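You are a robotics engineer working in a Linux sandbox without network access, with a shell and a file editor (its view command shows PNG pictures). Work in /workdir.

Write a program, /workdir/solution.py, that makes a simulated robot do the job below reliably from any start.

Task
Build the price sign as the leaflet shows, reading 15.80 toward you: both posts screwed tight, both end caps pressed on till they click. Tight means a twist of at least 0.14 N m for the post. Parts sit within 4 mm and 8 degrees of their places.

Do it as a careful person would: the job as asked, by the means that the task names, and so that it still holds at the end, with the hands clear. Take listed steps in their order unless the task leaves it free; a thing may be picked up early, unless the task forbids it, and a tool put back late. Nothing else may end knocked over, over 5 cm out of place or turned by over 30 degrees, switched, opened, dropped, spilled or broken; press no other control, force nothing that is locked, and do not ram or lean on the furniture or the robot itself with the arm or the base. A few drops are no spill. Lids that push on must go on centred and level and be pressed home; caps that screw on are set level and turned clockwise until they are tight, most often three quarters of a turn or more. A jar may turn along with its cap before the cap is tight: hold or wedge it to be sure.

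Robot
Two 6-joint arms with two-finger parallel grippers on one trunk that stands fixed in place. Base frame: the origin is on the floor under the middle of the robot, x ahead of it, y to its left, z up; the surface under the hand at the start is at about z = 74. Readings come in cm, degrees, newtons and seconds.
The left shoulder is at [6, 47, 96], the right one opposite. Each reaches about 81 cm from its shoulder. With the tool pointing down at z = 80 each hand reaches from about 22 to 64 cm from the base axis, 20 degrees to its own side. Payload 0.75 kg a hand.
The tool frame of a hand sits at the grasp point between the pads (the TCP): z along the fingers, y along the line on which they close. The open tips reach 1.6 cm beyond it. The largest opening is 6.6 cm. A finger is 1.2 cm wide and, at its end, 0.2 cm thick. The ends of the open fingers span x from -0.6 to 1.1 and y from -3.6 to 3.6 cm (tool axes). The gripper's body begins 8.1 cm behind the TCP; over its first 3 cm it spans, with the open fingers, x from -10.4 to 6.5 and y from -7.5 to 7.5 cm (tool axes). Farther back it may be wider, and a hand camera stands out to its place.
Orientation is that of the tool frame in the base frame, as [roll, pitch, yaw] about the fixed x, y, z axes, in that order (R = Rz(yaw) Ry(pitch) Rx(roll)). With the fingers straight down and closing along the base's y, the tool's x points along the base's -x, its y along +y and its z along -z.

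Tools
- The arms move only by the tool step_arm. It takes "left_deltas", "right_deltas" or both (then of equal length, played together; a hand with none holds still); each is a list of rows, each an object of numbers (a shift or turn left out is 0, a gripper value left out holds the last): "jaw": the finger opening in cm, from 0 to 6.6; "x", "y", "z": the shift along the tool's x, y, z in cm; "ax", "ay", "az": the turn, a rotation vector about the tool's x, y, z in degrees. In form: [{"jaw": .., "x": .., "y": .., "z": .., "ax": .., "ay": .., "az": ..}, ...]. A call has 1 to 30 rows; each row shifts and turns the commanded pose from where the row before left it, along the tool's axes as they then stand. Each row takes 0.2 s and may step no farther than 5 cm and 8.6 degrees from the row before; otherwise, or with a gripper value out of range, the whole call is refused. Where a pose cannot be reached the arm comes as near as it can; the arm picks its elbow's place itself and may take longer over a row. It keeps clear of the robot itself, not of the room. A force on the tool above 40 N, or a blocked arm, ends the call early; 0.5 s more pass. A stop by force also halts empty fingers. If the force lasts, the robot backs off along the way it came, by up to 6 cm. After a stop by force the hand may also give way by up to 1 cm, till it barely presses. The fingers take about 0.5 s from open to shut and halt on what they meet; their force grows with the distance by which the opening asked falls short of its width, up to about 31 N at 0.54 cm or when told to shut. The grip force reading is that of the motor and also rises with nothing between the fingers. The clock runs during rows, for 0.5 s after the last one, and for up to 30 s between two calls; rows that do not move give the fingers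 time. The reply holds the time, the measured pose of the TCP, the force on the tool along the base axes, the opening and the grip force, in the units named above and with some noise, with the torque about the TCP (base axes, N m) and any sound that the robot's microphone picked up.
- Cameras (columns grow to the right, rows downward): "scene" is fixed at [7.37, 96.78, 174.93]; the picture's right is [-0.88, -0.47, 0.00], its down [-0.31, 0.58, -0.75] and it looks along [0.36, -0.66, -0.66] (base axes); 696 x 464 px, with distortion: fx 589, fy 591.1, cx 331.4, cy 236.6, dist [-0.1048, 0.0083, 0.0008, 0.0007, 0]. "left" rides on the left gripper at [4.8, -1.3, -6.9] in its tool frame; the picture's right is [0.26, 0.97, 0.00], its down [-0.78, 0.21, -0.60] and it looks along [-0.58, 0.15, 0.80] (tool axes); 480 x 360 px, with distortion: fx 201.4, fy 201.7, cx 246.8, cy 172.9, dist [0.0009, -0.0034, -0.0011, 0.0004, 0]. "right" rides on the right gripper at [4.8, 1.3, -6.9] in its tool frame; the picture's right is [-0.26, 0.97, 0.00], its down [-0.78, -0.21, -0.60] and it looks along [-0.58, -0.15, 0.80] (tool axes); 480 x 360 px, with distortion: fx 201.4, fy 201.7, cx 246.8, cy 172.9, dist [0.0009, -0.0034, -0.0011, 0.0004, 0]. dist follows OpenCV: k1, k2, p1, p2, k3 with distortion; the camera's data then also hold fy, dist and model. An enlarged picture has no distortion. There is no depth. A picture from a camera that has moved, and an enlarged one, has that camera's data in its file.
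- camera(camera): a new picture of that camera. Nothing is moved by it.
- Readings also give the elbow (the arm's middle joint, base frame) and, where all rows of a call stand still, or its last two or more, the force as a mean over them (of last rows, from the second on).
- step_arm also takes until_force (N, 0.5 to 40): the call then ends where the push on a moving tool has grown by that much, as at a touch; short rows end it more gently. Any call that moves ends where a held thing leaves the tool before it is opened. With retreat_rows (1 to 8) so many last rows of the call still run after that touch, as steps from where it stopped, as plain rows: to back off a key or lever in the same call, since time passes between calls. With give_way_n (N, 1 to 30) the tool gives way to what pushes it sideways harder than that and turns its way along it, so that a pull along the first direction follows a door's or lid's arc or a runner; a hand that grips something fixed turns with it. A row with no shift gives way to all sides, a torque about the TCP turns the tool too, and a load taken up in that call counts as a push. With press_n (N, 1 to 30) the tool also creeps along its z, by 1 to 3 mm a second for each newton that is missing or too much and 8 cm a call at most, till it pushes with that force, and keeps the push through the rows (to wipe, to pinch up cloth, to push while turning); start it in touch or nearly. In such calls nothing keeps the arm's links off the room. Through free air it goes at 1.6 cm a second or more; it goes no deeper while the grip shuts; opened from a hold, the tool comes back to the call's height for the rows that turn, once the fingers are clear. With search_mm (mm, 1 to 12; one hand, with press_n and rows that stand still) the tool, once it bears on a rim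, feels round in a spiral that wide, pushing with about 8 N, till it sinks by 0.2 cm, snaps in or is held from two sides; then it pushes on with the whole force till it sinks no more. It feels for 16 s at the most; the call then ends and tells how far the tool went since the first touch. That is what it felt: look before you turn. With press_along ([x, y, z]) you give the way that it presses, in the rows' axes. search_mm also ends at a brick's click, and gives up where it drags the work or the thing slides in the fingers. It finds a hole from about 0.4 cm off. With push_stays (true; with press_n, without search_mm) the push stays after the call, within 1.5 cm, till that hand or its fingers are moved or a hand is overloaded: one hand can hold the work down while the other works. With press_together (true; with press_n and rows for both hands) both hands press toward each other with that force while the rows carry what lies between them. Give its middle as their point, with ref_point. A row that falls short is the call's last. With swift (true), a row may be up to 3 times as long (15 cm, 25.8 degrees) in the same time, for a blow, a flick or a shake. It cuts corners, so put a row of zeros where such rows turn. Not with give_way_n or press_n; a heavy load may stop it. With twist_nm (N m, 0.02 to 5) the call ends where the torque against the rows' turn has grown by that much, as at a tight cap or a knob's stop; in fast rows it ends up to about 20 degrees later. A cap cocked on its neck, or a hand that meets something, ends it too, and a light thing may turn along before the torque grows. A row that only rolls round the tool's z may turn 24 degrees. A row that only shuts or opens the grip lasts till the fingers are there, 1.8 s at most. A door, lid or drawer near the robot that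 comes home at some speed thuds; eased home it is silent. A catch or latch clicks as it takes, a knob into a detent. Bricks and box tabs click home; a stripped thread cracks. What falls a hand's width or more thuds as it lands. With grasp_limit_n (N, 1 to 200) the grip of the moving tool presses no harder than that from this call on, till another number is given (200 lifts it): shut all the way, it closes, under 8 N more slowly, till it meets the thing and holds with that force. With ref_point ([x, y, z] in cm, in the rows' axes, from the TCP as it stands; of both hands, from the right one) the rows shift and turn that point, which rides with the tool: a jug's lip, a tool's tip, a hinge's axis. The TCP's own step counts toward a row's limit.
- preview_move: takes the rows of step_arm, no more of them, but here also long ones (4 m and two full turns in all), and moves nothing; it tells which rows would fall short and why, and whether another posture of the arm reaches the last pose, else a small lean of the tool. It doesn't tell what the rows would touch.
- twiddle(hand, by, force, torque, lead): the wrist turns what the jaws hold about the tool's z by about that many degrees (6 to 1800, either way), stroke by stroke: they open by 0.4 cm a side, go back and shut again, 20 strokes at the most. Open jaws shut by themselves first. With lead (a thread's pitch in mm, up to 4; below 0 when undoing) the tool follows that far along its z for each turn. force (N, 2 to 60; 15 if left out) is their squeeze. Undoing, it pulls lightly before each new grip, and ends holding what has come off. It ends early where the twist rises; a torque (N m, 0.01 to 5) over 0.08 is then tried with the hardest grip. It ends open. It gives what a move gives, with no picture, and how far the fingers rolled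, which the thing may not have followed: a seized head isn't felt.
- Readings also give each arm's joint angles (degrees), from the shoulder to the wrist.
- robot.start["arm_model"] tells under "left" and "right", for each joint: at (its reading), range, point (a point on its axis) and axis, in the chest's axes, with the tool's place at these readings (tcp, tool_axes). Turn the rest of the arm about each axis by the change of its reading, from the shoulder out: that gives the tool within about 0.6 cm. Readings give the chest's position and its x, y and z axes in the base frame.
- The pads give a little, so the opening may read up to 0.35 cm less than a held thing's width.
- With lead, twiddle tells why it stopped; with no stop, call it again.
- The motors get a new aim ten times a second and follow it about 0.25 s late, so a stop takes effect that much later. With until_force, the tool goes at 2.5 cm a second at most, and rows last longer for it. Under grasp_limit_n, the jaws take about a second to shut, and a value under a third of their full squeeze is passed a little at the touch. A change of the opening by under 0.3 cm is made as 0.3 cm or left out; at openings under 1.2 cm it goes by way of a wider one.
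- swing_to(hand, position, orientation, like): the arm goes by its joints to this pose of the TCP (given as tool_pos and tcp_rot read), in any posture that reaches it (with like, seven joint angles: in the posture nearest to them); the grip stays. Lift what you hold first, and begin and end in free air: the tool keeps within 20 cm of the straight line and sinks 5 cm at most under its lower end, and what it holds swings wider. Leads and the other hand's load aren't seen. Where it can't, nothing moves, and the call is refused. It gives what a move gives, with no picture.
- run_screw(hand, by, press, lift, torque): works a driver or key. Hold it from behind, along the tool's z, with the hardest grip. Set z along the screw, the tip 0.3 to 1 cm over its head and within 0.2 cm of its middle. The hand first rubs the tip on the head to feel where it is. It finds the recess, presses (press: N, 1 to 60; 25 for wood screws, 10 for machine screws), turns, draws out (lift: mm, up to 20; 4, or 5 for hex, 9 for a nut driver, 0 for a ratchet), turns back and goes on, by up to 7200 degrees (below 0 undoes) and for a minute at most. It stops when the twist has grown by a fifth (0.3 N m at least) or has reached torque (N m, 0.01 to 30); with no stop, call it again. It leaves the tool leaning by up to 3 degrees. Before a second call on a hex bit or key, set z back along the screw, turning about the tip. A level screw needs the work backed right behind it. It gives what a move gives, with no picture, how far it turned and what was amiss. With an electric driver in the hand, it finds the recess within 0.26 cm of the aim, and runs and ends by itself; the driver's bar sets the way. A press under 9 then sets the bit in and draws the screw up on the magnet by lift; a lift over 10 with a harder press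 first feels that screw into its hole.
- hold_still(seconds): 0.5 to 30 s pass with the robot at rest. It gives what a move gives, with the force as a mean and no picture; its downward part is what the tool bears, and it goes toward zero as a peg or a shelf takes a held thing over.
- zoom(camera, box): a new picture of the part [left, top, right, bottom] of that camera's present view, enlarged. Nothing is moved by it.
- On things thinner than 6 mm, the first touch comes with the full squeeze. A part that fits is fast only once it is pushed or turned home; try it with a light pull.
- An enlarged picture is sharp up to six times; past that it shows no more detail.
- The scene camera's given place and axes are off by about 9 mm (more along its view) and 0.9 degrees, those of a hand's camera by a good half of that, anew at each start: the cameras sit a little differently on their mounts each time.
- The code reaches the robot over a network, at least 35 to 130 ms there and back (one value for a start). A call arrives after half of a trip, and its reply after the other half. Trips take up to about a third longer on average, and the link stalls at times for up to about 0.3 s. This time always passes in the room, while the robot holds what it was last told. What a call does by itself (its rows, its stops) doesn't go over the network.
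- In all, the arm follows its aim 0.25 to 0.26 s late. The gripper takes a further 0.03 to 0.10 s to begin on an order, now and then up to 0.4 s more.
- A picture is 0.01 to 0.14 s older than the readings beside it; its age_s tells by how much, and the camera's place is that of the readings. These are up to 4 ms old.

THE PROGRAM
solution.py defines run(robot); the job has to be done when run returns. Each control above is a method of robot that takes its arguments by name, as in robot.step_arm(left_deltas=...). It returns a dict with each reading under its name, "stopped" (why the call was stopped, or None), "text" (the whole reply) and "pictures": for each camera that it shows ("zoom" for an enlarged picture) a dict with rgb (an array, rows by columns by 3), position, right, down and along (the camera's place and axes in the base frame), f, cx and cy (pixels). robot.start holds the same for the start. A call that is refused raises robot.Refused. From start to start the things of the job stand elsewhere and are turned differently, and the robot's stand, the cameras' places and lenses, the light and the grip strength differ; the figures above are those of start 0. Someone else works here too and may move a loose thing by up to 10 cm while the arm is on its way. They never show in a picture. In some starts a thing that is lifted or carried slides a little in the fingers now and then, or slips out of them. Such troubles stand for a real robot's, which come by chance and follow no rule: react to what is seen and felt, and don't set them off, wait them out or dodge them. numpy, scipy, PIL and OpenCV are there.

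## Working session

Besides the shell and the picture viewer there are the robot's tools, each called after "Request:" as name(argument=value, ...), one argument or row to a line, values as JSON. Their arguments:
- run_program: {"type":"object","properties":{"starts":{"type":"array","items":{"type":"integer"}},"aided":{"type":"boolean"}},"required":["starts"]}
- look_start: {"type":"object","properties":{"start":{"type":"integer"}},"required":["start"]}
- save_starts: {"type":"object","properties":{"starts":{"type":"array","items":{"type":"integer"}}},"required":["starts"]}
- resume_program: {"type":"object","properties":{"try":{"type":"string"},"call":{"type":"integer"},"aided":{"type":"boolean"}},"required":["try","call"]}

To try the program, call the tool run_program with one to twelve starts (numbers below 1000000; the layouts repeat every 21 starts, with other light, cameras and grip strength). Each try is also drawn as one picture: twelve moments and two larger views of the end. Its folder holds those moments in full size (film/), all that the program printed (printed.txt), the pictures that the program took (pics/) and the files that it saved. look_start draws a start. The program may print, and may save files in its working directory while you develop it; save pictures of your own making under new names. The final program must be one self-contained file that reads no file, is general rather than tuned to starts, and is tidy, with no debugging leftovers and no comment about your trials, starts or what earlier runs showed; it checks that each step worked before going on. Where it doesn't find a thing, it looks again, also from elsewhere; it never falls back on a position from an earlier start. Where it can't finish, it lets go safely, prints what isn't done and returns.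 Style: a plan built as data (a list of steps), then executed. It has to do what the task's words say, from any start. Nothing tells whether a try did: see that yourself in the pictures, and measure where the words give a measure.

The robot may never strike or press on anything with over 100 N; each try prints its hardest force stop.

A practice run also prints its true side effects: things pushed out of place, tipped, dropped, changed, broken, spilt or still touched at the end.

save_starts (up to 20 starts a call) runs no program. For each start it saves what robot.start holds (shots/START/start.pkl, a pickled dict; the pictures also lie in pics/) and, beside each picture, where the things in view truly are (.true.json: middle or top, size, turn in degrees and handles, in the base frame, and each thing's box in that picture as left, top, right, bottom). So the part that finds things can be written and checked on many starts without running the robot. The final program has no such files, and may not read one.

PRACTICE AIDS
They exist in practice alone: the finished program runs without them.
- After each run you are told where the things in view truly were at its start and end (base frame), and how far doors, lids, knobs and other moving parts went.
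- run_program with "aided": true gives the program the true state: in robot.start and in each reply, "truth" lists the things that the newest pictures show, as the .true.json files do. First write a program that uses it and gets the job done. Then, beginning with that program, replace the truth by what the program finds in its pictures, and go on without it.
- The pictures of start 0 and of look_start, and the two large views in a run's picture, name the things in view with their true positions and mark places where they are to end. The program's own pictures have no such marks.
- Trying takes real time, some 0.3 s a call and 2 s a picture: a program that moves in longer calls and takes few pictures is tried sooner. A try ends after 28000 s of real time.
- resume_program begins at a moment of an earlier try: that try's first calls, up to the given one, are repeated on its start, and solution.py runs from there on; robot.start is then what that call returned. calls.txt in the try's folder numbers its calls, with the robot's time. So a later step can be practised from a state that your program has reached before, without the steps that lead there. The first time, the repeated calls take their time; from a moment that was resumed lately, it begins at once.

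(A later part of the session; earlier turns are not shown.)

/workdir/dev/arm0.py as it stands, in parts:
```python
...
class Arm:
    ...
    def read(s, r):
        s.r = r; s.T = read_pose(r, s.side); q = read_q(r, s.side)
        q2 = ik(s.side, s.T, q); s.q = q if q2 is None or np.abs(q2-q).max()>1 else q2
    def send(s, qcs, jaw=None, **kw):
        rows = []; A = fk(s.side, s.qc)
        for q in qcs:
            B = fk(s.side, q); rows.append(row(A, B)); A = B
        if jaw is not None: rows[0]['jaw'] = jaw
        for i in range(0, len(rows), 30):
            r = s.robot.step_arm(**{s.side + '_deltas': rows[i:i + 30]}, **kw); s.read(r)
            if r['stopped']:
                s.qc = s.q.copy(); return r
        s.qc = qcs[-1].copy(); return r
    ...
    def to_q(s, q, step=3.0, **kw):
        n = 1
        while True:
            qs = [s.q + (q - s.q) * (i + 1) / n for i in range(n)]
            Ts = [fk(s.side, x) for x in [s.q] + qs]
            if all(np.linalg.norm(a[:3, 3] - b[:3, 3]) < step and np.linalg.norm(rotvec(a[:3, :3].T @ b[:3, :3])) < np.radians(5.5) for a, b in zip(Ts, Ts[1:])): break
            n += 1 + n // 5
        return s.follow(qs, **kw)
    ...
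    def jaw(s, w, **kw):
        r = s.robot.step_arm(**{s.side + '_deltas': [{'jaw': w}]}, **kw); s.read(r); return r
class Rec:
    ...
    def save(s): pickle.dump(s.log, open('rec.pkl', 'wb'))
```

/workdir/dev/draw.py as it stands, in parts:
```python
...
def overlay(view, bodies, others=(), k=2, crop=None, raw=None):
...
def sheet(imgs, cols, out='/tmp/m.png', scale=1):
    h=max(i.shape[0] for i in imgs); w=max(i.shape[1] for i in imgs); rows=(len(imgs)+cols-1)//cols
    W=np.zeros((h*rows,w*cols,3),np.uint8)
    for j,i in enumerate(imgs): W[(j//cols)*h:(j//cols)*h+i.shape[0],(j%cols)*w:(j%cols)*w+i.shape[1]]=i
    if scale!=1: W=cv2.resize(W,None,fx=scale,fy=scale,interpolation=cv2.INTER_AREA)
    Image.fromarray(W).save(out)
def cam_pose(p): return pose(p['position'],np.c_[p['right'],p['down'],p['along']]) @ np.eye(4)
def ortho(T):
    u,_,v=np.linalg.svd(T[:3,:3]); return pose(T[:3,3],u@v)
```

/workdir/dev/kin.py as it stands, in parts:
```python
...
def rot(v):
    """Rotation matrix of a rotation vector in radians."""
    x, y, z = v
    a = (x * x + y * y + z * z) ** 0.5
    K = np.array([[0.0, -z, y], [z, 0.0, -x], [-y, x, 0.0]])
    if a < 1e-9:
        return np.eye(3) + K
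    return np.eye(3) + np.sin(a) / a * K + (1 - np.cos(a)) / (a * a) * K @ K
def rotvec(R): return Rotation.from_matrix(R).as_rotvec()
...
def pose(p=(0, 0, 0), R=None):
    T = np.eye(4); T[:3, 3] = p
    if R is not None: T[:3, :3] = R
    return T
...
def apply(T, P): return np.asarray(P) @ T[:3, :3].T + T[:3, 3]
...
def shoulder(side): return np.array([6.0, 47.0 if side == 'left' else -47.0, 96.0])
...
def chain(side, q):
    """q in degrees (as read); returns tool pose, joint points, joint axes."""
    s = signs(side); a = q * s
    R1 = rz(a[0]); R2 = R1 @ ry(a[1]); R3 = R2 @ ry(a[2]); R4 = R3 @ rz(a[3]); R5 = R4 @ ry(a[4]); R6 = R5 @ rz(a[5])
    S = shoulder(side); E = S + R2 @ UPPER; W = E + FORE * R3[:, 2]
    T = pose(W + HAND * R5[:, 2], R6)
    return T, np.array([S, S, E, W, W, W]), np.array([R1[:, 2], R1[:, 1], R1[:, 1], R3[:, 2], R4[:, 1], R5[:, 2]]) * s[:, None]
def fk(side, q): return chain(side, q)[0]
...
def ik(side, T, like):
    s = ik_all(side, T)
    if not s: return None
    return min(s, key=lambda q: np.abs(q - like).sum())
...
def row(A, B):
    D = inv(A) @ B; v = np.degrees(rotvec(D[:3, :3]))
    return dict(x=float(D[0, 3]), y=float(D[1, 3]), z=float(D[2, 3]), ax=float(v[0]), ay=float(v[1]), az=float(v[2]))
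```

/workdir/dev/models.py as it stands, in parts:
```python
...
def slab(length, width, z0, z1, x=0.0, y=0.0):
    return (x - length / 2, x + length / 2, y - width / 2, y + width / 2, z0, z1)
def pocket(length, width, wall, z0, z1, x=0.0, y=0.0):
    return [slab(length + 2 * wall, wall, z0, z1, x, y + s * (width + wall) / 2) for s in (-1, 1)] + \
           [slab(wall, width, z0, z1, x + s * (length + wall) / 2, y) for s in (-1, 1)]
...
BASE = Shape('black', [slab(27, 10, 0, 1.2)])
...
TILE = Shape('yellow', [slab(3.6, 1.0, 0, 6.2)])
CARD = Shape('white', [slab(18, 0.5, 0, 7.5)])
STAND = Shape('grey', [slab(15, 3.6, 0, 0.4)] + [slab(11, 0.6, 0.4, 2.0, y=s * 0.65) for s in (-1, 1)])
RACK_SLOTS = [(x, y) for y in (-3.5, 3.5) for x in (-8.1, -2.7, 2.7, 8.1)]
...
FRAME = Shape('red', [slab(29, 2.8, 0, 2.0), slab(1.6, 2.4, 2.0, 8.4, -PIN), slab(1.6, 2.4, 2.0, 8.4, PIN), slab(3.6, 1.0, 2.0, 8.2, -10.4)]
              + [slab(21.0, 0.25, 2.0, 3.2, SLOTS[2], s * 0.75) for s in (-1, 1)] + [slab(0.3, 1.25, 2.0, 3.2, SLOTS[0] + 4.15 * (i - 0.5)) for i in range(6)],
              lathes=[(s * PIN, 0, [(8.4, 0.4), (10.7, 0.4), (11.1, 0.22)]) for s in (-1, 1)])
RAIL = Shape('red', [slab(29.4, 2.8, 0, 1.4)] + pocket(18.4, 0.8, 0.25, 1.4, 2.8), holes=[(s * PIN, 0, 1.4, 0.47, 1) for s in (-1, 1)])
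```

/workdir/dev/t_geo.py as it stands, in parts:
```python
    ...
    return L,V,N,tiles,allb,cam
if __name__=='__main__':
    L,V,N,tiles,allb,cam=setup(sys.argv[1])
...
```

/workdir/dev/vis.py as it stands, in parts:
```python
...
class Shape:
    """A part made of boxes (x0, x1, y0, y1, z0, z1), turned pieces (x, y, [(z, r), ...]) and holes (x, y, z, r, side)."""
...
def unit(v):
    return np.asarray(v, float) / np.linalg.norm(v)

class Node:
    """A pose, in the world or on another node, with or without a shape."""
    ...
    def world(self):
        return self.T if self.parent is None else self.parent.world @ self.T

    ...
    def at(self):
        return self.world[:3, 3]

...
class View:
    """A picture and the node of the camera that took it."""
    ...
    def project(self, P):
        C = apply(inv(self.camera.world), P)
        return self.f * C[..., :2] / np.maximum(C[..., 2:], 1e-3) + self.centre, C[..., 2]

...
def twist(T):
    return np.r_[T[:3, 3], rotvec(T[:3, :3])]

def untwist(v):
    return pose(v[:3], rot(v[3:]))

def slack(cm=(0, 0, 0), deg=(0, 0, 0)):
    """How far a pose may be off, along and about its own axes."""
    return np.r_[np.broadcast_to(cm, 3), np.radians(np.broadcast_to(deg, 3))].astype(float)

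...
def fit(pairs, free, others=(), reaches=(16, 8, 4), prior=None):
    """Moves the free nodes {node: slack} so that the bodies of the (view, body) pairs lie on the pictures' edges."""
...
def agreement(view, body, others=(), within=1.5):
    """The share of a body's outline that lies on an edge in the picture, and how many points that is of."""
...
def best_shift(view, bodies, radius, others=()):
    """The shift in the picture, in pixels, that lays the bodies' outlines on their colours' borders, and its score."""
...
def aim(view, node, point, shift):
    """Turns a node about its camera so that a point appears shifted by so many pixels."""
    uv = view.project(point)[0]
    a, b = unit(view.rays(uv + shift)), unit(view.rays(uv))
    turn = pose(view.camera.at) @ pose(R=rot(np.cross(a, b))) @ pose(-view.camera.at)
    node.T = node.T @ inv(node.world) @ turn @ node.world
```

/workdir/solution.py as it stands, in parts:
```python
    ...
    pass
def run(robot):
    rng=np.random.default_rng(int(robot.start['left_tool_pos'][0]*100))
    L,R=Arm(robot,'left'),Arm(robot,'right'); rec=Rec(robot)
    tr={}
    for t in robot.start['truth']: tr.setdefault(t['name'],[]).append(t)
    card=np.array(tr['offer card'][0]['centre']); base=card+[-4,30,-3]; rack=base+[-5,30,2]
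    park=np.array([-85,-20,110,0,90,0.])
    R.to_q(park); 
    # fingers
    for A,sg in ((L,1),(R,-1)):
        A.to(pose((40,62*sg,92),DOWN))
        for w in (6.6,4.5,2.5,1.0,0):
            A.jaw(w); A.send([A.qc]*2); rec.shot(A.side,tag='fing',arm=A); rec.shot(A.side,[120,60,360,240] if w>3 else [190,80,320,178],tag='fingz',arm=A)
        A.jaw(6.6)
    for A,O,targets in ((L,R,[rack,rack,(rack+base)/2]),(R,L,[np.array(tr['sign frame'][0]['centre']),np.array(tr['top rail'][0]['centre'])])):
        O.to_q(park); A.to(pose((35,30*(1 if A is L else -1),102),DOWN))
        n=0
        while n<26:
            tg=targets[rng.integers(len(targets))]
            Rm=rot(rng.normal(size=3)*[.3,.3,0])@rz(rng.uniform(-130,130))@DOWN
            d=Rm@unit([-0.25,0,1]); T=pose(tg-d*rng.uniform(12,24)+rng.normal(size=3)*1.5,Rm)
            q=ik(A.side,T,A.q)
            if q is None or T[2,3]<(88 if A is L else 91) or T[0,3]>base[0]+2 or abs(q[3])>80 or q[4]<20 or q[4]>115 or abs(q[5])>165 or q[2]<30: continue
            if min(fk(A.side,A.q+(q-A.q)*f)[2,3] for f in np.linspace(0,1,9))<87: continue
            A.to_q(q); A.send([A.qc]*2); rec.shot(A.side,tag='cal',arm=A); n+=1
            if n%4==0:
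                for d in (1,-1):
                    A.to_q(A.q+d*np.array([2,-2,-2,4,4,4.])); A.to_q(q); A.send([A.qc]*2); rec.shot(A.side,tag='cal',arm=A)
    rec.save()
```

```bash
cd /workdir; python3 - <<'E'
s=open('dev/arm0.py').read()
s=s.replace("""            B = fk(s.side, q); rows.append(row(A, B)); A = B
""","""            B = fk(s.side, q); d = B[:3, 3] - A[:3, 3]; w = rotvec(B[:3, :3] @ A[:3, :3].T)
            n = int(max(np.linalg.norm(d) / 4.9, np.degrees(np.linalg.norm(w)) / 8.4)) + 1; A0 = A
            for i in range(n):
                C = pose(A0[:3, 3] + d * (i + 1) / n, rot(w * (i + 1) / n) @ A0[:3, :3]); rows.append(row(A, C)); A = C
""")
open('dev/arm0.py','w').write(s)
s=open('solution.py').read()
s=s.replace("def run(robot):\n","def run(robot):\n    rec=Rec(robot)\n    try: go(robot,rec)\n    finally: rec.save()\ndef go(robot,rec):\n").replace("; rec=Rec(robot)\n    tr","\n    tr")
open('solution.py','w').write(s)
E
cat solution.py | head -20
```

```text
import sys, pickle; sys.path.insert(0,'/workdir/dev')
from arm0 import *
from vis import unit
def tool_for(side, cam_at, target, roll=0):
    """tool pose whose camera is at cam_at and sees target at a point 15 deg above picture centre"""
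    pass
def run(robot):
    rec=Rec(robot)
    try: go(robot,rec)
    finally: rec.save()
def go(robot,rec):
    rng=np.random.default_rng(int(robot.start['left_tool_pos'][0]*100))
    L,R=Arm(robot,'left'),Arm(robot,'right')
    tr={}
    for t in robot.start['truth']: tr.setdefault(t['name'],[]).append(t)
    card=np.array(tr['offer card'][0]['centre']); base=card+[-4,30,-3]; rack=base+[-5,30,2]
    park=np.array([-85,-20,110,0,90,0.])
    R.to_q(park); 
    # fingers
    for A,sg in ((L,1),(R,-1)):
```

View /workdir/start0/pics/000_scene.png

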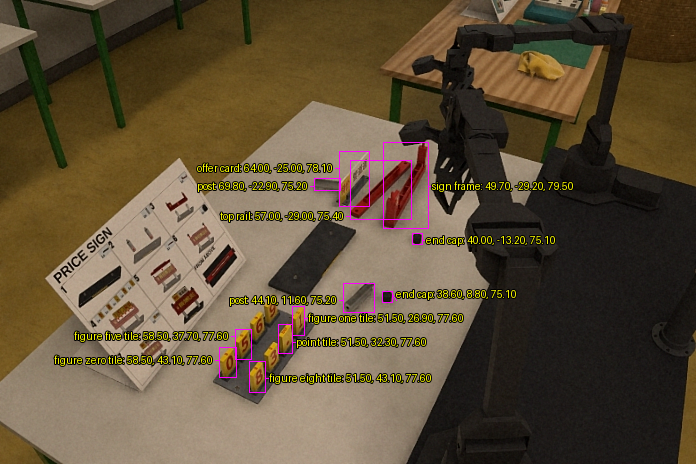

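Request:
run_program(
  starts=[15,13],
  aided=true,
)

```text
start 15: the program ran to its end; ended at 420 s after 308 calls; force stops 0; side effects: none; picture: runs/011_start15/film.png
truly, at the start (base frame, cm): sign frame middle [38.1, -23.9, 79.5], turned -103.0 degrees; figure one tile middle [46.5, 31.9, 77.6], turned -90.0 degrees; figure five tile middle [53.5, 42.7, 77.6], turned -90.0 degrees; point tile middle [46.5, 37.3, 77.6], turned -90.0 degrees; figure eight tile middle [46.5, 48.1, 77.6], turned -90.0 degrees; figure zero tile middle [53.5, 48.1, 77.6], turned -90.0 degrees; top rail middle [46.8, -20.6, 75.4], turned -92.0 degrees; offer card middle [59.0, -20.0, 78.1], turned -90.0 degrees; post middle [69.8, 12.6, 75.2], turned 42.0 degrees; post middle [35.1, 5.6, 75.2], turned 10.0 degrees; end cap middle [40.4, 18.8, 75.1], turned 157.0 degrees; end cap middle [36.7, 10.9, 75.1], turned -16.0 degrees; sign base middle [55.0, 10.0, 75.2], turned -90.0 degrees
truly, at the end (base frame, cm): sign frame middle [38.1, -23.9, 79.5], turned -103.0 degrees; figure one tile middle [46.5, 31.9, 77.6], turned -90.0 degrees; figure eight tile middle [46.5, 48.1, 77.6], turned -90.0 degrees; figure zero tile middle [53.5, 48.1, 77.6], turned -90.0 degrees; top rail middle [46.8, -20.6, 75.4], turned -92.0 degrees; offer card middle [59.0, -20.0, 78.1], turned -90.0 degrees; post middle [69.8, 12.6, 75.2], turned 42.0 degrees; post middle [35.1, 5.6, 75.2], turned 10.0 degrees; end cap middle [40.4, 18.8, 75.1], turned 157.0 degrees; end cap middle [36.7, 10.9, 75.1], turned -16.0 degrees; sign base middle [55.0, 10.0, 75.2], turned -90.0 degrees

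start 13: the program ran to its end; ended at 450 s after 314 calls; force stops 0; side effects: none; picture: runs/011_start13/film.png
truly, at the start (base frame, cm): sign frame middle [34.2, -18.2, 79.5], turned 90.0 degrees; figure one tile middle [46.5, 31.9, 77.6], turned -90.0 degrees; figure five tile middle [53.5, 42.7, 77.6], turned -90.0 degrees; point tile middle [46.5, 37.3, 77.6], turned -90.0 degrees; figure eight tile middle [46.5, 48.1, 77.6], turned -90.0 degrees; figure zero tile middle [53.5, 48.1, 77.6], turned -90.0 degrees; top rail middle [52.6, -23.6, 75.4], turned -93.0 degrees; offer card middle [59.0, -20.0, 78.1], turned -90.0 degrees; post middle [39.0, 15.7, 75.2], turned 173.0 degrees; post middle [43.4, -7.2, 75.2], turned 138.0 degrees; end cap middle [40.2, 31.5, 75.1], turned -167.0 degrees; end cap middle [32.0, 9.3, 75.1], turned -67.0 degrees; sign base middle [55.0, 10.0, 75.2], turned -90.0 degrees; figure nine tile middle [53.5, 31.9, 77.6], turned -90.0 degrees; figure six tile middle [53.5, 37.3, 77.6], turned -90.0 degrees; figure three tile middle [46.5, 42.7, 77.6], turned -90.0 degrees
truly, at the end (base frame, cm): sign frame middle [34.2, -18.2, 79.5], turned 90.0 degrees; figure one tile middle [46.5, 31.9, 77.6], turned -90.0 degrees; figure five tile middle [53.5, 42.7, 77.6], turned -90.0 degrees; point tile middle [46.5, 37.3, 77.6], turned -90.0 degrees; figure eight tile middle [46.5, 48.1, 77.6], turned -90.0 degrees; figure zero tile middle [53.5, 48.1, 77.6], turned -90.0 degrees; top rail middle [52.6, -23.6, 75.4], turned -93.0 degrees; offer card middle [59.0, -20.0, 78.1], turned -90.0 degrees; post middle [39.0, 15.7, 75.2], turned 173.0 degrees; post middle [43.4, -7.2, 75.2], turned 138.0 degrees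; end cap middle [40.2, 31.5, 75.1], turned -167.0 degrees; end cap middle [32.0, 9.3, 75.1], turned -67.0 degrees
```

```bash
cd /workdir; rm -f /tmp/m.png; cat > dev/t_f.py <<'E'
import sys,pickle; sys.path.insert(0,'/workdir/dev')
from draw import *
L=pickle.load(open('runs/011_start15/rec.pkl','rb'))
print([(i,d['tag'],d['cam'],d['jaw']) for i,d in enumerate(L[:20])])
sheet([np.clip(L[i]['rgb'].astype(float)*1.3,0,255).astype(np.uint8) for i in (0,1,4,5,8,9)],2)
print(L[0].keys(), L[0]['f'],L[0]['cx'],L[0]['cy'])
print(inv(L[0]['tool'])@cam_pose(L[0]))
E
python3 dev/t_f.py
```

```text
[(0, 'fing', 'left', 6.59), (1, 'fingz', 'left', 6.59), (2, 'fing', 'left', 4.51), (3, 'fingz', 'left', 4.51), (4, 'fing', 'left', 2.52), (5, 'fingz', 'left', 2.52), (6, 'fing', 'left', 1.0), (7, 'fingz', 'left', 1.0), (8, 'fing', 'left', 0.0), (9, 'fingz', 'left', 0.0), (10, 'fing', 'right', 6.59), (11, 'fingz', 'right', 6.59), (12, 'fing', 'right', 4.51), (13, 'fingz', 'right', 4.51), (14, 'fing', 'right', 2.52), (15, 'fingz', 'right', 2.52), (16, 'fing', 'right', 1.0), (17, 'fingz', 'right', 1.0), (18, 'fing', 'right', 0.0), (19, 'fingz', 'right', 0.0)]
dict_keys(['position', 'right', 'down', 'along', 'f', 'cx', 'cy', 'age_s', 'rgb', 'cam', 'tag', 'truth', 'q', 'qc', 'tool', 'jaw', 'side']) 197.0 247.5 170.9
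[[ 2.56124726e-01 -7.75647167e-01 -5.76997805e-01  4.81747657e+00]
 [ 9.66608138e-01  2.06485166e-01  1.51536277e-01 -1.26322989e+00]
 [ 1.56290428e-03 -5.96584008e-01  8.02625161e-01 -6.92785463e+00]
 [ 0.00000000e+00  0.00000000e+00  0.00000000e+00  1.00000000e+00]]
```

View /tmp/m.png

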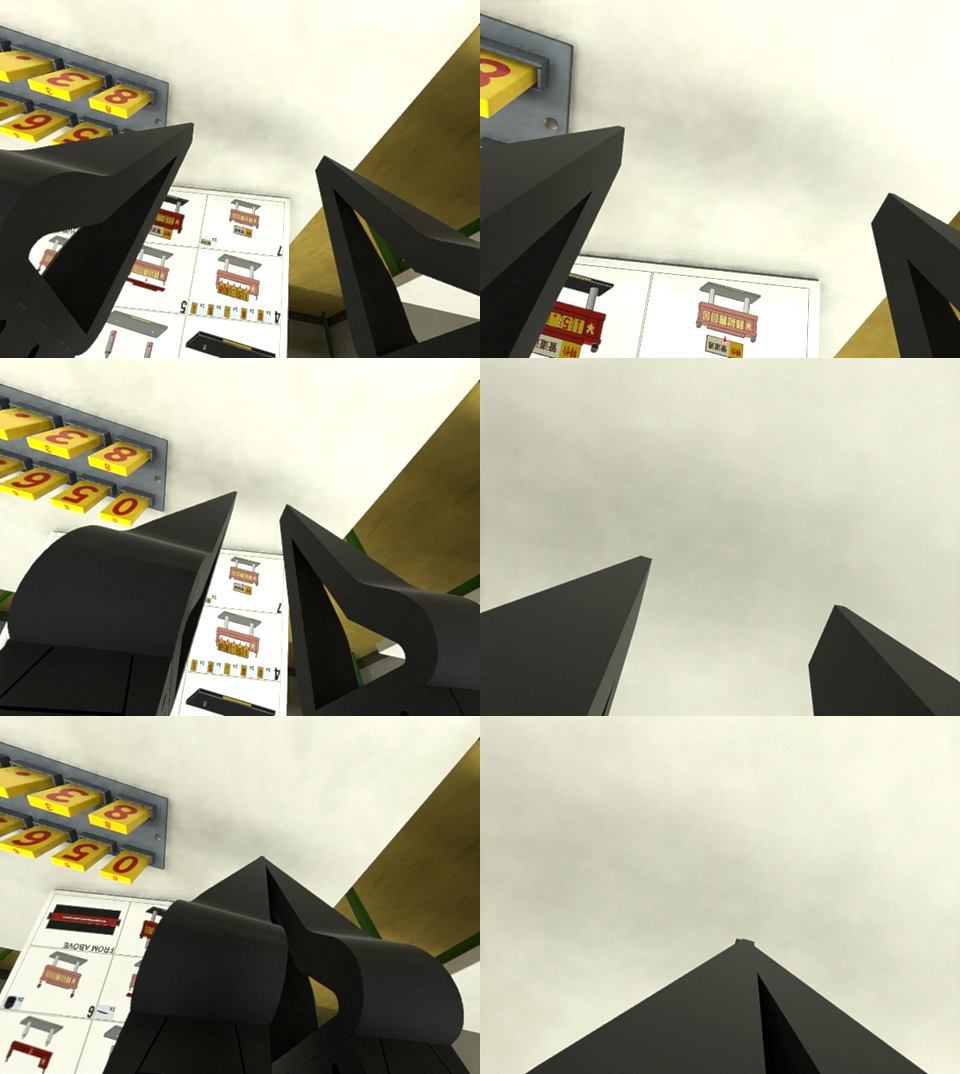

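```bash
cd /workdir; rm -f /tmp/m.png; cat > dev/t_cal.py <<'E'
import sys,pickle; sys.path.insert(0,'/workdir/dev')
from draw import *
from models import *
import models
run=sys.argv[1]
L=pickle.load(open(f'runs/{run}/rec.pkl','rb'))
st=int(run.split('start')[1]); tr={}
import json,glob
for d in L:
    for t in d['truth'] or []: tr.setdefault(t['name'],t)
card=np.array(tr['offer card']['centre']); base=np.r_[card[:2]+[-4,30],74]; rack=base+[-5,30,0]
nb=Node('base',pose(base,rz(-90)),BASE)
RACK=Shape('grey', [slab(23.2, 10.8, 0, 0.5)] + [b for x, y in RACK_SLOTS for b in pocket(3.8, 1.2, 0.25, 0.5, 1.7, x, y)], step=0.3)
nr=Node('rack',pose(rack,rz(-90)),RACK)
tiles=[Node('t',pose((x,y,0.5)),TILE,nr) for x,y in RACK_SLOTS]
def T_of(t,dz): return pose(np.r_[t['centre'][:2],74],rz(t['turn_deg'] if 'turn_deg' in t else t['yaw']))
print(tr['sign frame'])
nf=Node('frame',T_of(tr['sign frame'],0),FRAME); nl=Node('rail',T_of(tr['top rail'],0),RAIL)
nc=Node('card',pose(np.r_[card[:2],74.4],rz(-90)),CARD); ns=Node('stand',pose(np.r_[card[:2],74],rz(-90)),STAND)
allb=[nb,nr,nf,nl,nc,ns]+tiles
def finger_mask(d):
    g=d['rgb'].astype(np.float32).max(2); m=(cv2.GaussianBlur(g,(0,0),1)<75).astype(np.uint8)
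    return m
masks={}
for side in ('left','right'):
    ms=[finger_mask(d) for d in L if d['tag']=='cal' and d['side']==side]
    m=(np.mean(ms,0)>0.75).astype(np.uint8); masks[side]=cv2.dilate(cv2.morphologyEx(m,cv2.MORPH_CLOSE,np.ones((15,15))),np.ones((7,7)))
out=[];imgs=[]
for i,d in enumerate(L):
    if d['tag']!='cal': continue
    cam=Node('cam',ortho(cam_pose(d))); v=View(d,cam); v.blind=masks[d['side']]
    bodies=(tiles+[nb]) if d['side']=='left' else [nf,nl,nb]
    best=None
    T0=cam.T.copy()
    for roll in (-4,0,4):
        cam.T=T0@pose(R=rz(roll))
        sh,sc=best_shift(v,bodies,36,allb)
        if best is None or sc>best[0]: best=(sc,sh,roll)
    cam.T=T0@pose(R=rz(best[2])); aim(v,cam,cam.at+15*cam.world[:3,2],best[1])
    C=fit([(v,b) for b in bodies],{cam:slack(1.0,4)},allb,(12,8,4,3))
    ag=[agreement(v,b,allb) for b in bodies]; n=sum(a[1] for a in ag); a=sum(a[0]*a[1] for a in ag)/max(n,1)
    e=twist(inv(T0)@cam.T)
    out.append(dict(i=i,side=d['side'],q=d['q'],qc=d['qc'],tool=d['tool'],T0=T0,T=cam.T.copy(),C=C,a=a,n=n))
    print(i,d['side'][0],np.round(d['q']).astype(int),'err',np.round(e[:3],2),np.round(np.degrees(e[3:]),1),'ag %.2f %d'%(a,n),'sd',np.round(np.sqrt(np.diag(C))[:3].max(),2))
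    imgs.append(overlay(v,bodies,allb,k=1))
pickle.dump(out,open(f'runs/{run}/cal.pkl','wb'))
sheet(imgs[0:24:4]+imgs[40:64:4],3,scale=0.9)
E
time python3 dev/t_cal.py 011_start15 2>&1 | cut -c1-170
```

```text
{'name': 'sign frame', 'centre': [38.1, -23.9, 79.5], 'size': [29.0, 2.8, 11.1], 'yaw': -103.0, 'tilt': 0, 'foot_top_z': [74.0, 85.1]}
20 l [ 19  21  85  -8  72 143] err [-0.86 -0.36 -0.58] [ 0.5  3.2 -0.6] ag 0.87 130 sd 0.18
21 l [ 26  -1 117 -21  57  16] err [-0.63 -0.27 -0.59] [ 0.7 -0.3 -3.9] ag 0.79 218 sd 0.2
22 l [ -6  28  67  10  99 -43] err [-0.47 -0.11 -0.52] [-2.1 -0.7 -2.6] ag 0.85 124 sd 0.23
23 l [ 10  14 111  32  41 -35] err [-0.44  0.03 -0.51] [-2.5  1.2 -3.7] ag 0.77 341 sd 0.05
24 l [ 10  14 111  32  41 -35] err [-0.42  0.03 -0.5 ] [-2.5  1.1 -3.7] ag 0.77 337 sd 0.05
25 l [ 10  14 111  32  41 -35] err [-0.46  0.06 -0.49] [-2.5  1.2 -3.8] ag 0.75 314 sd 0.05
26 l [16 22 89 -9 76 19] err [-0.86 -0.23 -0.47] [ 0.9 -0.1 -3.2] ag 0.86 205 sd 0.1
27 l [ -8  30  60  12 102 -60] err [-0.68 -0.5  -0.44] [-3.2  0.3 -1.6] ag 0.85 145 sd 0.25
28 l [ 21  39  62 -12  92 127] err [-0.82 -0.06 -0.31] [2.2 2.9 0.2] ag 0.89 174 sd 0.13
29 l [ 18   9 103   0  67  49] err [-0.57 -0.55 -0.64] [ 0.6 -0.2 -4.1] ag 0.82 242 sd 0.13
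30 l [ 18   8 103   0  67  49] err [-0.57 -0.57 -0.59] [ 0.5 -0.2 -4. ] ag 0.83 253 sd 0.13
31 l [ 18   8 103   0  67  49] err [-0.55 -0.56 -0.65] [ 0.5 -0.2 -4. ] ag 0.83 243 sd 0.14
32 l [ -3 -17 134  25  45  11] err [-0.96 -0.3  -0.71] [-1.8  0.6 -4.5] ag 0.87 222 sd 0.16
33 l [ 29  -8 134 -39  40  20] err [-0.79 -0.51 -0.73] [ 0.2  0.8 -4.5] ag 0.85 207 sd 0.15
34 l [27 13 82 -1 81 -6] err [-0.67 -0.18 -0.67] [-0.7 -1.3 -3.5] ag 0.84 256 sd 0.19
35 l [ -1  22  93  15  73 -47] err [-0.73 -0.4  -0.43] [-3.2  0.7 -3. ] ag 0.83 209 sd 0.09
36 l [ -1  22  93  15  72 -48] err [-0.71 -0.42 -0.42] [-3.2  0.7 -2.9] ag 0.85 230 sd 0.09
37 l [ -1  22  92  15  73 -47] err [-0.64 -0.38 -0.47] [-3.2  0.5 -3.1] ag 0.86 234 sd 0.08
38 l [ 17   5 100 -13  72 -46] err [-1.   -0.58 -0.48] [-2.7  0.4 -3.2] ag 0.79 252 sd 0.17
39 l [ 14   4 108  14  53 -72] err [-0.59 -0.26 -0.76] [-3.   1.6 -2.7] ag 0.90 178 sd 0.15
40 l [18 32 62 15 90 46] err [-0.41  0.09 -0.56] [ 1.6 -1.3 -3.4] ag 0.95 138 sd 0.26
41 l [25 19 94 -1 63 19] err [-0.55 -0.1  -0.59] [ 0.5 -0.6 -4.1] ag 0.67 269 sd 0.11
42 l [25 19 94 -1 63 19] err [-0.53 -0.14 -0.58] [ 0.3 -0.6 -4.1] ag 0.68 272 sd 0.11
43 l [24 19 94 -1 63 18] err [-0.55 -0.1  -0.58] [ 0.4 -0.6 -4.1] ag 0.69 283 sd 0.1
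44 l [ 34  11 100  -1  51  99] err [-0.44  0.48 -0.83] [ 2.7  1.2 -3. ] ag 0.80 191 sd 0.23
45 l [  8   8 115  -9  43 -38] err [-0.72 -0.54 -0.56] [-2.   1.6 -3.9] ag 0.94 192 sd 0.08
46 l [ 11  57  30  -4 114 -88] err [-0.29 -0.83 -0.25] [-3.4 -0.4 -0.9] ag 0.85 249 sd 0.11
47 l [ 27  -3 122 -25  53   9] err [-0.88 -0.5  -0.56] [-0.1  0.4 -4.5] ag 0.88 213 sd 0.16
48 l [ 28  -3 123 -25  52   9] err [-0.96 -0.52 -0.51] [-0.1  0.6 -4.4] ag 0.87 213 sd 0.15
49 l [ 28  -2 123 -25  52   9] err [-0.91 -0.5  -0.54] [-0.1  0.5 -4.5] ag 0.88 219 sd 0.15
50 l [  -5   18   88   14   70 -137] err [-0.91 -0.44 -0.69] [-1.8  3.8 -0.8] ag 0.84 201 sd 0.16
51 l [  -4   21   92    9   66 -111] err [-0.7  -0.52 -0.56] [-2.7  2.8 -1.8] ag 0.85 193 sd 0.11
52 l [13 28 81 -3 86  6] err [-0.31 -0.09 -0.48] [ 0.6 -2.  -3.3] ag 0.88 191 sd 0.14
53 l [ 35  12  94 -13  54 147] err [-1.08  0.44 -0.52] [ 1.9  3.7 -1.7] ag 0.87 179 sd 0.35
54 l [ 35  12  94 -13  54 147] err [-1.13  0.45 -0.53] [ 1.9  3.7 -1.6] ag 0.89 189 sd 0.33
55 l [ 35  12  94 -13  54 147] err [-1.18  0.45 -0.57] [ 1.9  3.8 -1.6] ag 0.89 185 sd 0.33
56 l [ 25   7 111  -4  47 -28] err [-0.61 -0.43 -0.69] [-2.1  0.6 -4.1] ag 0.79 235 sd 0.09
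57 l [ 11   8 107  -4  57  37] err [-0.41  0.08 -0.61] [ 1.  -0.3 -4.2] ag 0.87 235 sd 0.11
58 r [20 25 78 18 95 29] err [ 0.8   0.58 -1.01] [-0.2 -0.8 -2.2] ag 0.78 283 sd 0.26
59 r [ 40  -6 125  -4  43  88] err [ 0.22  0.53 -1.2 ] [-0.9  1.  -1.7] ag 0.86 239 sd 0.22
60 r [ 56  -2 111 -15  69  70] err [ 0.99  0.66 -1.19] [-0.8 -0.1 -2. ] ag 0.81 210 sd 0.35
61 r [ 45  25  81  -6  83 111] err [ 0.46  0.53 -1.35] [-1.1  0.9 -1.1] ag 0.93 217 sd 0.35
62 r [ 45  25  81  -6  83 111] err [ 0.32  0.7  -1.19] [-0.9  1.2 -0.9] ag 0.94 204 sd 0.3
63 r [ 45  25  81  -6  83 111] err [ 0.5   0.47 -1.35] [-1.2  0.9 -1.1] ag 0.92 210 sd 0.36
64 r [29 12 94 12 84 50] err [ 1.1   0.71 -1.24] [-0.5 -1.1 -2.3] ag 0.87 210 sd 0.27
65 r [ 26  28  76  15  89 117] err [-0.09  0.71 -1.03] [-0.9  1.7 -0.3] ag 0.91 192 sd 0.35
66 r [ 37   7 102  -3  64  -3] err [ 0.26  1.66 -2.26] [ 1.7 -0.3 -2.1] ag 0.88 250 sd 0.34
67 r [ 20  28  68  12 109 -37] err [ 0.49  0.77 -1.12] [ 1.2 -0.2 -1.3] ag 0.74 327 sd 0.27
68 r [ 20  28  68  12 109 -36] err [ 0.45  0.41 -0.96] [ 0.8 -0.3 -1.6] ag 0.68 345 sd 0.28
69 r [ 20  28  68  12 109 -36] err [ 0.41  0.57 -1.05] [ 1.  -0.2 -1.4] ag 0.73 346 sd 0.29
70 r [ 36  12  95   0  67 162] err [-0.45  0.4  -0.98] [-0.8  3.3 -0.1] ag 0.85 249 sd 0.38
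71 r [ 46  33  66 -10 101 117] err [ 0.24  0.61 -1.28] [-1.   1.1 -0.3] ag 0.93 167 sd 0.42
72 r [ 29  -3 103  11  75  63] err [ 0.37  1.52 -2.42] [-0.7 -0.6 -2.3] ag 0.89 343 sd 0.38
73 r [ 42  -3 112   0  64  43] err [ 0.95  0.34 -1.18] [-0.8 -0.5 -2.1] ag 0.86 157 sd 0.53
74 r [ 41  -3 112   0  64  43] err [ 0.97  0.38 -1.18] [-0.8 -0.5 -2.1] ag 0.85 161 sd 0.52
75 r [ 42  -3 112   0  64  43] err [ 0.94  0.42 -1.15] [-0.7 -0.4 -2.1] ag 0.86 158 sd 0.53
76 r [ 34 -17 113  -5  68 -67] err [ 0.16  1.31 -2.59] [ 1.8  1.2 -1.4] ag 0.87 280 sd 0.46
77 r [ 33   9 106  -9  49 -64] err [-0.34  0.51 -1.97] [ 0.9  2.1 -1.2] ag 0.73 314 sd 0.23
78 r [ 65  -8 121 -24  61 131] err [-0.18  1.1  -1.01] [ 0.1  2.3 -0.3] ag 0.84 185 sd 0.47
79 r [ 35  12  95  -6  67 -45] err [-0.33  0.86 -2.01] [ 1.4  1.4 -1.4] ag 0.89 273 sd 0.27
80 r [ 35  12  96  -6  67 -45] err [-0.29  0.83 -2.02] [ 1.4  1.4 -1.5] ag 0.88 272 sd 0.28
81 r [ 35  12  95  -6  67 -45] err [-0.27  0.83 -2.  ] [ 1.4  1.3 -1.5] ag 0.89 262 sd 0.29
82 r [43 16 95 -6 64 65] err [-0.05 -0.06 -1.25] [-2.2  1.1 -1.6] ag 0.75 303 sd 0.21
83 r [ 32  -8 106  10  77  45] err [ 0.97  0.92 -1.12] [ 0.  -0.7 -2.5] ag 0.80 258 sd 0.43
84 r [  27  -11  122    6   45 -106] err [-0.12  1.42 -1.03] [ 1.8  2.3 -1.2] ag 0.91 235 sd 0.24
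85 r [ 22   9 107  24  56   2] err [ 0.95  1.18 -1.18] [ 1.8 -0.1 -2.3] ag 0.88 302 sd 0.22
86 r [ 22   9 108  23  56   2] err [ 0.96  1.21 -1.15] [ 1.8 -0.2 -2.3] ag 0.89 303 sd 0.23
87 r [ 22   9 108  24  56   2] err [ 0.95  1.26 -1.19] [ 1.8 -0.2 -2.3] ag 0.88 293 sd 0.22
88 r [ 18  34  63  23  85 119] err [-0.08  0.47 -0.91] [-1.   1.5 -0.5] ag 0.80 283 sd 0.42
89 r [ 57   4 114 -25  62  55] err [ 1.1   0.64 -1.27] [-1.  -0.4 -1.8] ag 0.87 196 sd 0.29
90 r [ 18  12  90  10  71 -82] err [-0.45  0.68 -1.72] [ 1.3  2.1 -0.3] ag 0.86 255 sd 0.34
91 r [ 31  -6 122   9  53 -21] err [ 0.66  0.77 -1.1 ] [ 0.9  0.2 -2. ] ag 0.81 302 sd 0.22
92 r [ 31  -6 121   9  53 -20] err [ 0.69  0.82 -0.99] [ 0.9  0.1 -1.9] ag 0.83 296 sd 0.21
93 r [ 31  -6 121   9  54 -20] err [ 0.67  0.93 -1.03] [ 1.   0.1 -1.8] ag 0.82 288 sd 0.23
94 r [ 63  19  87 -18  88 106] err [ 0.69  0.45 -1.35] [-1.4  0.4 -0.9] ag 0.77 243 sd 0.25
95 r [ 33  42  43   7 107  65] err [-0.07  0.03 -1.1 ] [-1.9  0.7 -0.9] ag 0.73 292 sd 0.3
real	0m17.985s
user	0m18.082s
sys	0m0.117s
```

```bash
cd /workdir; python3 dev/t_cal.py 011_start13 > /tmp/cal13.txt; cat > dev/t_cal2.py <<'E'
import sys,pickle; sys.path.insert(0,'/workdir/dev')
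from draw import *
from scipy.optimize import least_squares
np.set_printoptions(precision=2,suppress=True,linewidth=170)
def torques(side,q):
    T,P,A=chain(side,q); S,E,W=P[0],P[2],P[3]; z=T[:3,2]
    ms=[(0.8,(S+E)/2+0.2*(E-S),2),(0.9,(E+W)/2,4),(1.0,W+9*z+1.0*T[:3,0],6)]
    tau=np.zeros(6)
    for m,c,n in ms:
        for j in range(n): tau[j]+=np.cross(c-P[j],[0,0,-m*9.81])@A[j]/100
    return tau
for run in ('011_start15','011_start13'):
  D=pickle.load(open(f'runs/{run}/cal.pkl','rb'))
  for side in ('left','right'):
    d=[x for x in D if x['side']==side and x['a']>0.7]
    M=ortho(inv(d[0]['tool'])@d[0]['T0'])
    for x in d:
        x['tau']=torques(side,x['q']); I=np.linalg.inv(x['C'])-np.diag(1/slack(1.0,4)**2)*0.98; w,V=np.linalg.eigh(I); x['W']=(V*np.sqrt(np.maximum(w,0))).T
    def pred(p,x):
        q=x['q']+p[:6]+p[12:18]*x['tau']+p[24:30]*np.sign(x['qc']-x['q']-[0,-1.2,-.35,0,0,0])+p[30:36]*x['q']/100
        B=pose(shoulder(side))@untwist(np.r_[p[18:21],np.radians(p[21:24])])@pose(-shoulder(side))
        return B@fk(side,q)@M@untwist(np.r_[p[6:9],np.radians(p[9:12])])
    for name,sg in (('offs',[2]*6+[.4]*3+[.6]*3+[0]*24),('+sag',[2]*6+[.4]*3+[.6]*3+[0,.3,.5,1,1,0]+[0]*18),('+base',[2]*6+[.4]*3+[.6]*3+[0,.3,.5,1,1,0]+[.5]*6+[0]*12),('+lash',[2]*6+[.4]*3+[.6]*3+[0,.3,.5,1,1,0]+[0]*6+[.2]*6+[0]*6),('+gain',[2]*6+[.4]*3+[.6]*3+[0,.3,.5,1,1,0]+[0]*12+[1]*6)):
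        sg=np.array(sg,float); k=sg>0
        def full(u): p=np.zeros(36); p[k]=u*sg[k]; return p
        def res(u): p=full(u); return np.r_[np.concatenate([x['W']@twist(inv(x['T'])@pred(p,x)) for x in d]),u]
        r=least_squares(res,np.zeros(k.sum()),loss='soft_l1',f_scale=3); p=full(r.x)
        e=np.array([apply(inv(x['T'])@pred(p,x),[0,0,16])-[0,0,16] for x in d])
        print(run,side,name,'cost %.0f'%r.cost,'mad@16cm',np.median(np.abs(e),0)*1.48,'q',p[:6],'cam',p[6:12],'sag',p[13:17],p[18:][k[18:]])
E
python3 dev/t_cal2.py
```

```text
011_start15 left offs cost 677 mad@16cm [0.1  0.12 0.1 ] q [-1.02 -0.66  0.73  2.92 -1.11  0.76] cam [-0.39 -0.31 -0.46 -0.38 -0.27 -0.19] sag [0. 0. 0. 0.] []
011_start15 left +sag cost 483 mad@16cm [0.08 0.09 0.09] q [-1.06 -1.21  0.18  2.96 -1.14  0.73] cam [-0.42 -0.4  -0.42 -0.49 -0.19 -0.13] sag [ 0.07  0.15  0.67 -0.18] []
011_start15 left +base cost 241 mad@16cm [0.05 0.05 0.08] q [-0.94 -0.88  0.36  2.99 -1.01  0.75] cam [-0.47 -0.3  -0.4  -0.33 -0.12 -0.07] sag [ 0.01 -0.09 -0.   -0.05] [-0.39  0.17 -0.09  0.1   0.5   0.06]
011_start15 left +lash cost 453 mad@16cm [0.08 0.1  0.08] q [-1.03 -1.23  0.3   2.91 -1.17  0.79] cam [-0.42 -0.39 -0.42 -0.48 -0.2  -0.14] sag [ 0.07  0.13  0.61 -0.22] [-0.01  0.02  0.01 -0.03  0.03 -0.05]
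011_start15 left +gain cost 275 mad@16cm [0.05 0.08 0.09] q [-1.24 -0.22  1.26  2.98 -0.98  0.73] cam [-0.44 -0.36 -0.35 -0.35 -0.18 -0.11] sag [-0.13 -0.07  0.04  0.11] [ 1.13  1.92 -0.22 -0.32 -0.04  0.04]
011_start15 right offs cost 305 mad@16cm [0.43 0.17 0.17] q [ 0.32  0.28 -0.42 -1.14  0.79 -0.73] cam [ 0.65  0.65 -1.14  0.21  0.03 -0.2 ] sag [0. 0. 0. 0.] []
011_start15 right +sag cost 279 mad@16cm [0.42 0.15 0.16] q [ 0.35  0.   -1.17 -1.16  0.97 -0.69] cam [ 0.66  0.48 -0.98  0.2   0.01 -0.22] sag [0.   0.17 0.57 0.3 ] []
011_start15 right +base cost 268 mad@16cm [0.39 0.17 0.17] q [ 0.44 -0.58 -0.92 -1.13  1.18 -0.6 ] cam [ 0.65  0.54 -1.09  0.11  0.06 -0.17] sag [0.   0.08 0.1  0.14] [-0.   -0.01 -0.29 -0.52  0.18  0.03]
011_start15 right +lash cost 275 mad@16cm [0.42 0.17 0.16] q [ 0.37 -0.09 -1.13 -1.17  0.96 -0.7 ] cam [ 0.66  0.49 -0.98  0.23  0.01 -0.21] sag [0.01 0.17 0.59 0.35] [0.   0.01 0.02 0.01 0.02 0.04]
011_start15 right +gain cost 271 mad@16cm [0.41 0.15 0.16] q [ 0.19 -0.05 -1.67 -1.17  1.39 -0.7 ] cam [ 0.7   0.44 -0.92  0.17 -0.03 -0.25] sag [-0.    0.25  0.24 -0.02] [ 0.47  0.21  0.09 -0.39 -0.36  0.14]
011_start13 left offs cost 557 mad@16cm [0.08 0.05 0.1 ] q [-0.08 -0.06 -0.17  0.15  0.52 -0.89] cam [-0.31 -0.13 -0.08 -0.35 -0.08  0.11] sag [0. 0. 0. 0.] []
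011_start13 left +sag cost 289 mad@16cm [0.09 0.05 0.06] q [-0.11  0.93 -0.03  0.18  0.82 -0.9 ] cam [-0.32 -0.03 -0.25 -0.46 -0.08  0.11] sag [-0.05 -0.15 -0.8   0.01] []
011_start13 left +base cost 195 mad@16cm [0.07 0.04 0.06] q [-0.07  0.53 -0.02  0.25  0.67 -0.89] cam [-0.29 -0.12 -0.21 -0.53 -0.16  0.05] sag [-0.03 -0.02 -0.37 -0.08] [ 0.24 -0.04  0.18  0.22 -0.01  0.  ]
011_start13 left +lash cost 277 mad@16cm [0.09 0.04 0.07] q [-0.1   0.91 -0.14  0.16  0.83 -0.88] cam [-0.32 -0.02 -0.25 -0.46 -0.1   0.1 ] sag [-0.04 -0.12 -0.82 -0.  ] [-0.01 -0.02  0.02 -0.    0.01 -0.06]
011_start13 left +gain cost 218 mad@16cm [0.07 0.03 0.08] q [-0.09  1.35 -0.71  0.2   1.06 -0.93] cam [-0.32  0.05 -0.34 -0.4  -0.09  0.11] sag [-0.1   0.08 -0.11 -0.61] [-0.34  0.29 -0.2   0.96 -0.55  0.01]
011_start13 right offs cost 454 mad@16cm [0.27 0.27 0.19] q [-0.36  0.17 -0.32 -0.06  1.03 -1.25] cam [ 0.21  0.1   0.18  0.52  0.05 -0.15] sag [0. 0. 0. 0.] []
011_start13 right +sag cost 365 mad@16cm [0.23 0.23 0.25] q [-0.25  1.23 -0.18 -0.11  1.29 -1.06] cam [ 0.26  0.07  0.06  0.31 -0.03 -0.21] sag [-0.09 -0.15 -0.18 -0.23] []
011_start13 right +base cost 307 mad@16cm [0.22 0.28 0.22] q [ 0.19  1.    0.2   0.04  1.05 -0.76] cam [ 0.27 -0.06  0.14  0.28 -0.02 -0.17] sag [-0.04 -0.1   0.42  0.05] [ 0.4  -0.2   0.18  0.14 -0.45  0.01]
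011_start13 right +lash cost 351 mad@16cm [0.23 0.24 0.27] q [-0.26  1.2  -0.01 -0.11  1.34 -1.09] cam [ 0.27  0.04  0.08  0.31 -0.04 -0.21] sag [-0.09 -0.2  -0.07 -0.12] [ 0.02  0.    0.04 -0.03  0.04  0.03]
011_start13 right +gain cost 344 mad@16cm [0.2  0.25 0.2 ] q [-0.12  0.12  0.33 -0.08  0.32 -1.09] cam [ 0.24  0.1  -0.06  0.3  -0.03 -0.2 ] sag [ 0.13 -0.44  0.58  0.6 ] [-0.4  -2.    0.62  1.02  1.3   0.12]
```

```bash
cd /workdir
cat > solution.py <<'E'
import sys, pickle; sys.path.insert(0,'/workdir/dev')
from arm0 import *
from vis import unit
def run(robot):
    rec=Rec(robot)
    try: go(robot,rec)
    finally: rec.save()
def go(robot,rec):
    L,R=Arm(robot,'left'),Arm(robot,'right')
    L.to_q(np.array([-100,-60,150,0,60,0.]))
    c=np.array(robot.start['pictures']['scene']['position']); P=np.array([40,-18,100.]); d=unit(P-c)
    z=np.array([0.4,0.6,-0.6]); z=unit(z-d*(z@d))
    for roll in (0,90,180,-90):
        x=rot(z*np.radians(roll))@d; T=pose(P,np.c_[x,np.cross(z,x),z]); q=ik('right',T,R.q); print(q)
        if q is None or abs(q[5])>174: continue
        R.to_q(q)
        for w in (6.6,1.0):
            R.jaw(w); R.send([R.qc]*2)
            for off,half in ((-9,14),(-2.5,5.5)):
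                s=rec.at(P+z*off,half); s.update(tool=R.T.copy(),q=R.q.copy(),jaw=w,roll=roll,half=half)
E
```

```text
(no output)
```

Request:
run_program(
  starts=[0],
  aided=true,
)

```text
start 0: the program ran to its end; ended at 37 s after 29 calls; force stops 0; side effects: none; picture: runs/012_start0/film.png
truly, at the start (base frame, cm): sign frame middle [49.7, -29.2, 79.5], turned -86.0 degrees; figure one tile middle [51.5, 26.9, 77.6], turned -90.0 degrees; figure five tile middle [58.5, 37.7, 77.6], turned -90.0 degrees; point tile middle [51.5, 32.3, 77.6], turned -90.0 degrees; figure eight tile middle [51.5, 43.1, 77.6], turned -90.0 degrees; figure zero tile middle [58.5, 43.1, 77.6], turned -90.0 degrees; top rail middle [57.0, -29.0, 75.4], turned -96.0 degrees; offer card middle [64.0, -25.0, 78.1], turned -90.0 degrees; post middle [44.1, 11.6, 75.2], turned -101.0 degrees; post middle [69.8, -22.9, 75.2], turned -74.0 degrees; end cap middle [38.6, 8.8, 75.1], turned -174.0 degrees; end cap middle [40.0, -13.2, 75.1], turned 108.0 degrees
truly, at the end (base frame, cm): sign frame middle [49.7, -29.2, 79.5], turned -86.0 degrees; figure one tile middle [51.5, 26.9, 77.6], turned -90.0 degrees; figure five tile middle [58.5, 37.7, 77.6], turned -90.0 degrees; point tile middle [51.5, 32.3, 77.6], turned -90.0 degrees; figure eight tile middle [51.5, 43.1, 77.6], turned -90.0 degrees; figure zero tile middle [58.5, 43.1, 77.6], turned -90.0 degrees; top rail middle [57.0, -29.0, 75.4], turned -96.0 degrees; offer card middle [64.0, -25.0, 78.1], turned -90.0 degrees; post middle [44.1, 11.6, 75.2], turned -101.0 degrees; post middle [69.8, -22.9, 75.2], turned -74.0 degrees; end cap middle [38.6, 8.8, 75.1], turned -174.0 degrees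; end cap middle [40.0, -13.2, 75.1], turned 108.0 degrees; sign base middle [60.0, 5.0, 75.2], turned -90.0 degrees
[ 34.94563514  -4.83700797 119.87576444  33.34140561  23.02940829
 -86.23306715]
[ 34.94563514  -4.83700797 119.87576444  33.34140561  23.02940829
   3.76693285]
[ 34.94563514  -4.83700797 119.87576444  33.34140561  23.02940829
  93.76693285]
[  34.94563514   -4.83700797  119.87576444   33.34140561   23.02940829
 -176.23306715]
```

```bash
cd /workdir; rm -f /tmp/m.png; cat > dev/t_g.py <<'E'
import sys,pickle; sys.path.insert(0,'/workdir/dev')
from draw import *
L=pickle.load(open('runs/012_start0/rec.pkl','rb'))
def rect(d,S,zr,hr,off=(0,0)):
    v=View(d,Node('c',ortho(cam_pose(d)))); T=d['tool']
    ax=1 if d['roll'] in (0,180) else 0
    a=np.arange(-hr,hr,1/S); z=np.arange(zr[0],zr[1],1/S)
    P=np.zeros((len(z),len(a),3)); P[...,ax]=a[None]+off[0]; P[...,2]=z[:,None]+off[1]
    uv=v.project(apply(T,P))[0].astype(np.float32)
    im=cv2.remap(d['rgb'],uv[...,0],uv[...,1],cv2.INTER_CUBIC); im=(255*(im/255.)**0.5).astype(np.uint8).copy()
    st=2 if S<30 else 1
    for k in range(-int(hr),int(hr)+1):
        if k%st==0: x=int((k+hr)*S); im[::3,min(x,len(a)-1)]=(0,160,255) if k else (255,0,0); cv2.putText(im,str(k),(x+1,10),0,0.35,(255,255,0))
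    for k in range(int(zr[0]),int(zr[1])):
        if k%st==0: y=int((k-zr[0])*S); im[y,::3]=(0,160,255) if k else (255,0,0); cv2.putText(im,str(k),(0,y-1),0,0.35,(255,255,0))
    return im
if __name__=='__main__':
  sheet([rect(d,20,(-24,4),13) for d in L if d['half']==14 and (d['jaw']>3 or d['roll']==180)],2)
E
python3 dev/t_g.py
```

```text
(no output)
```

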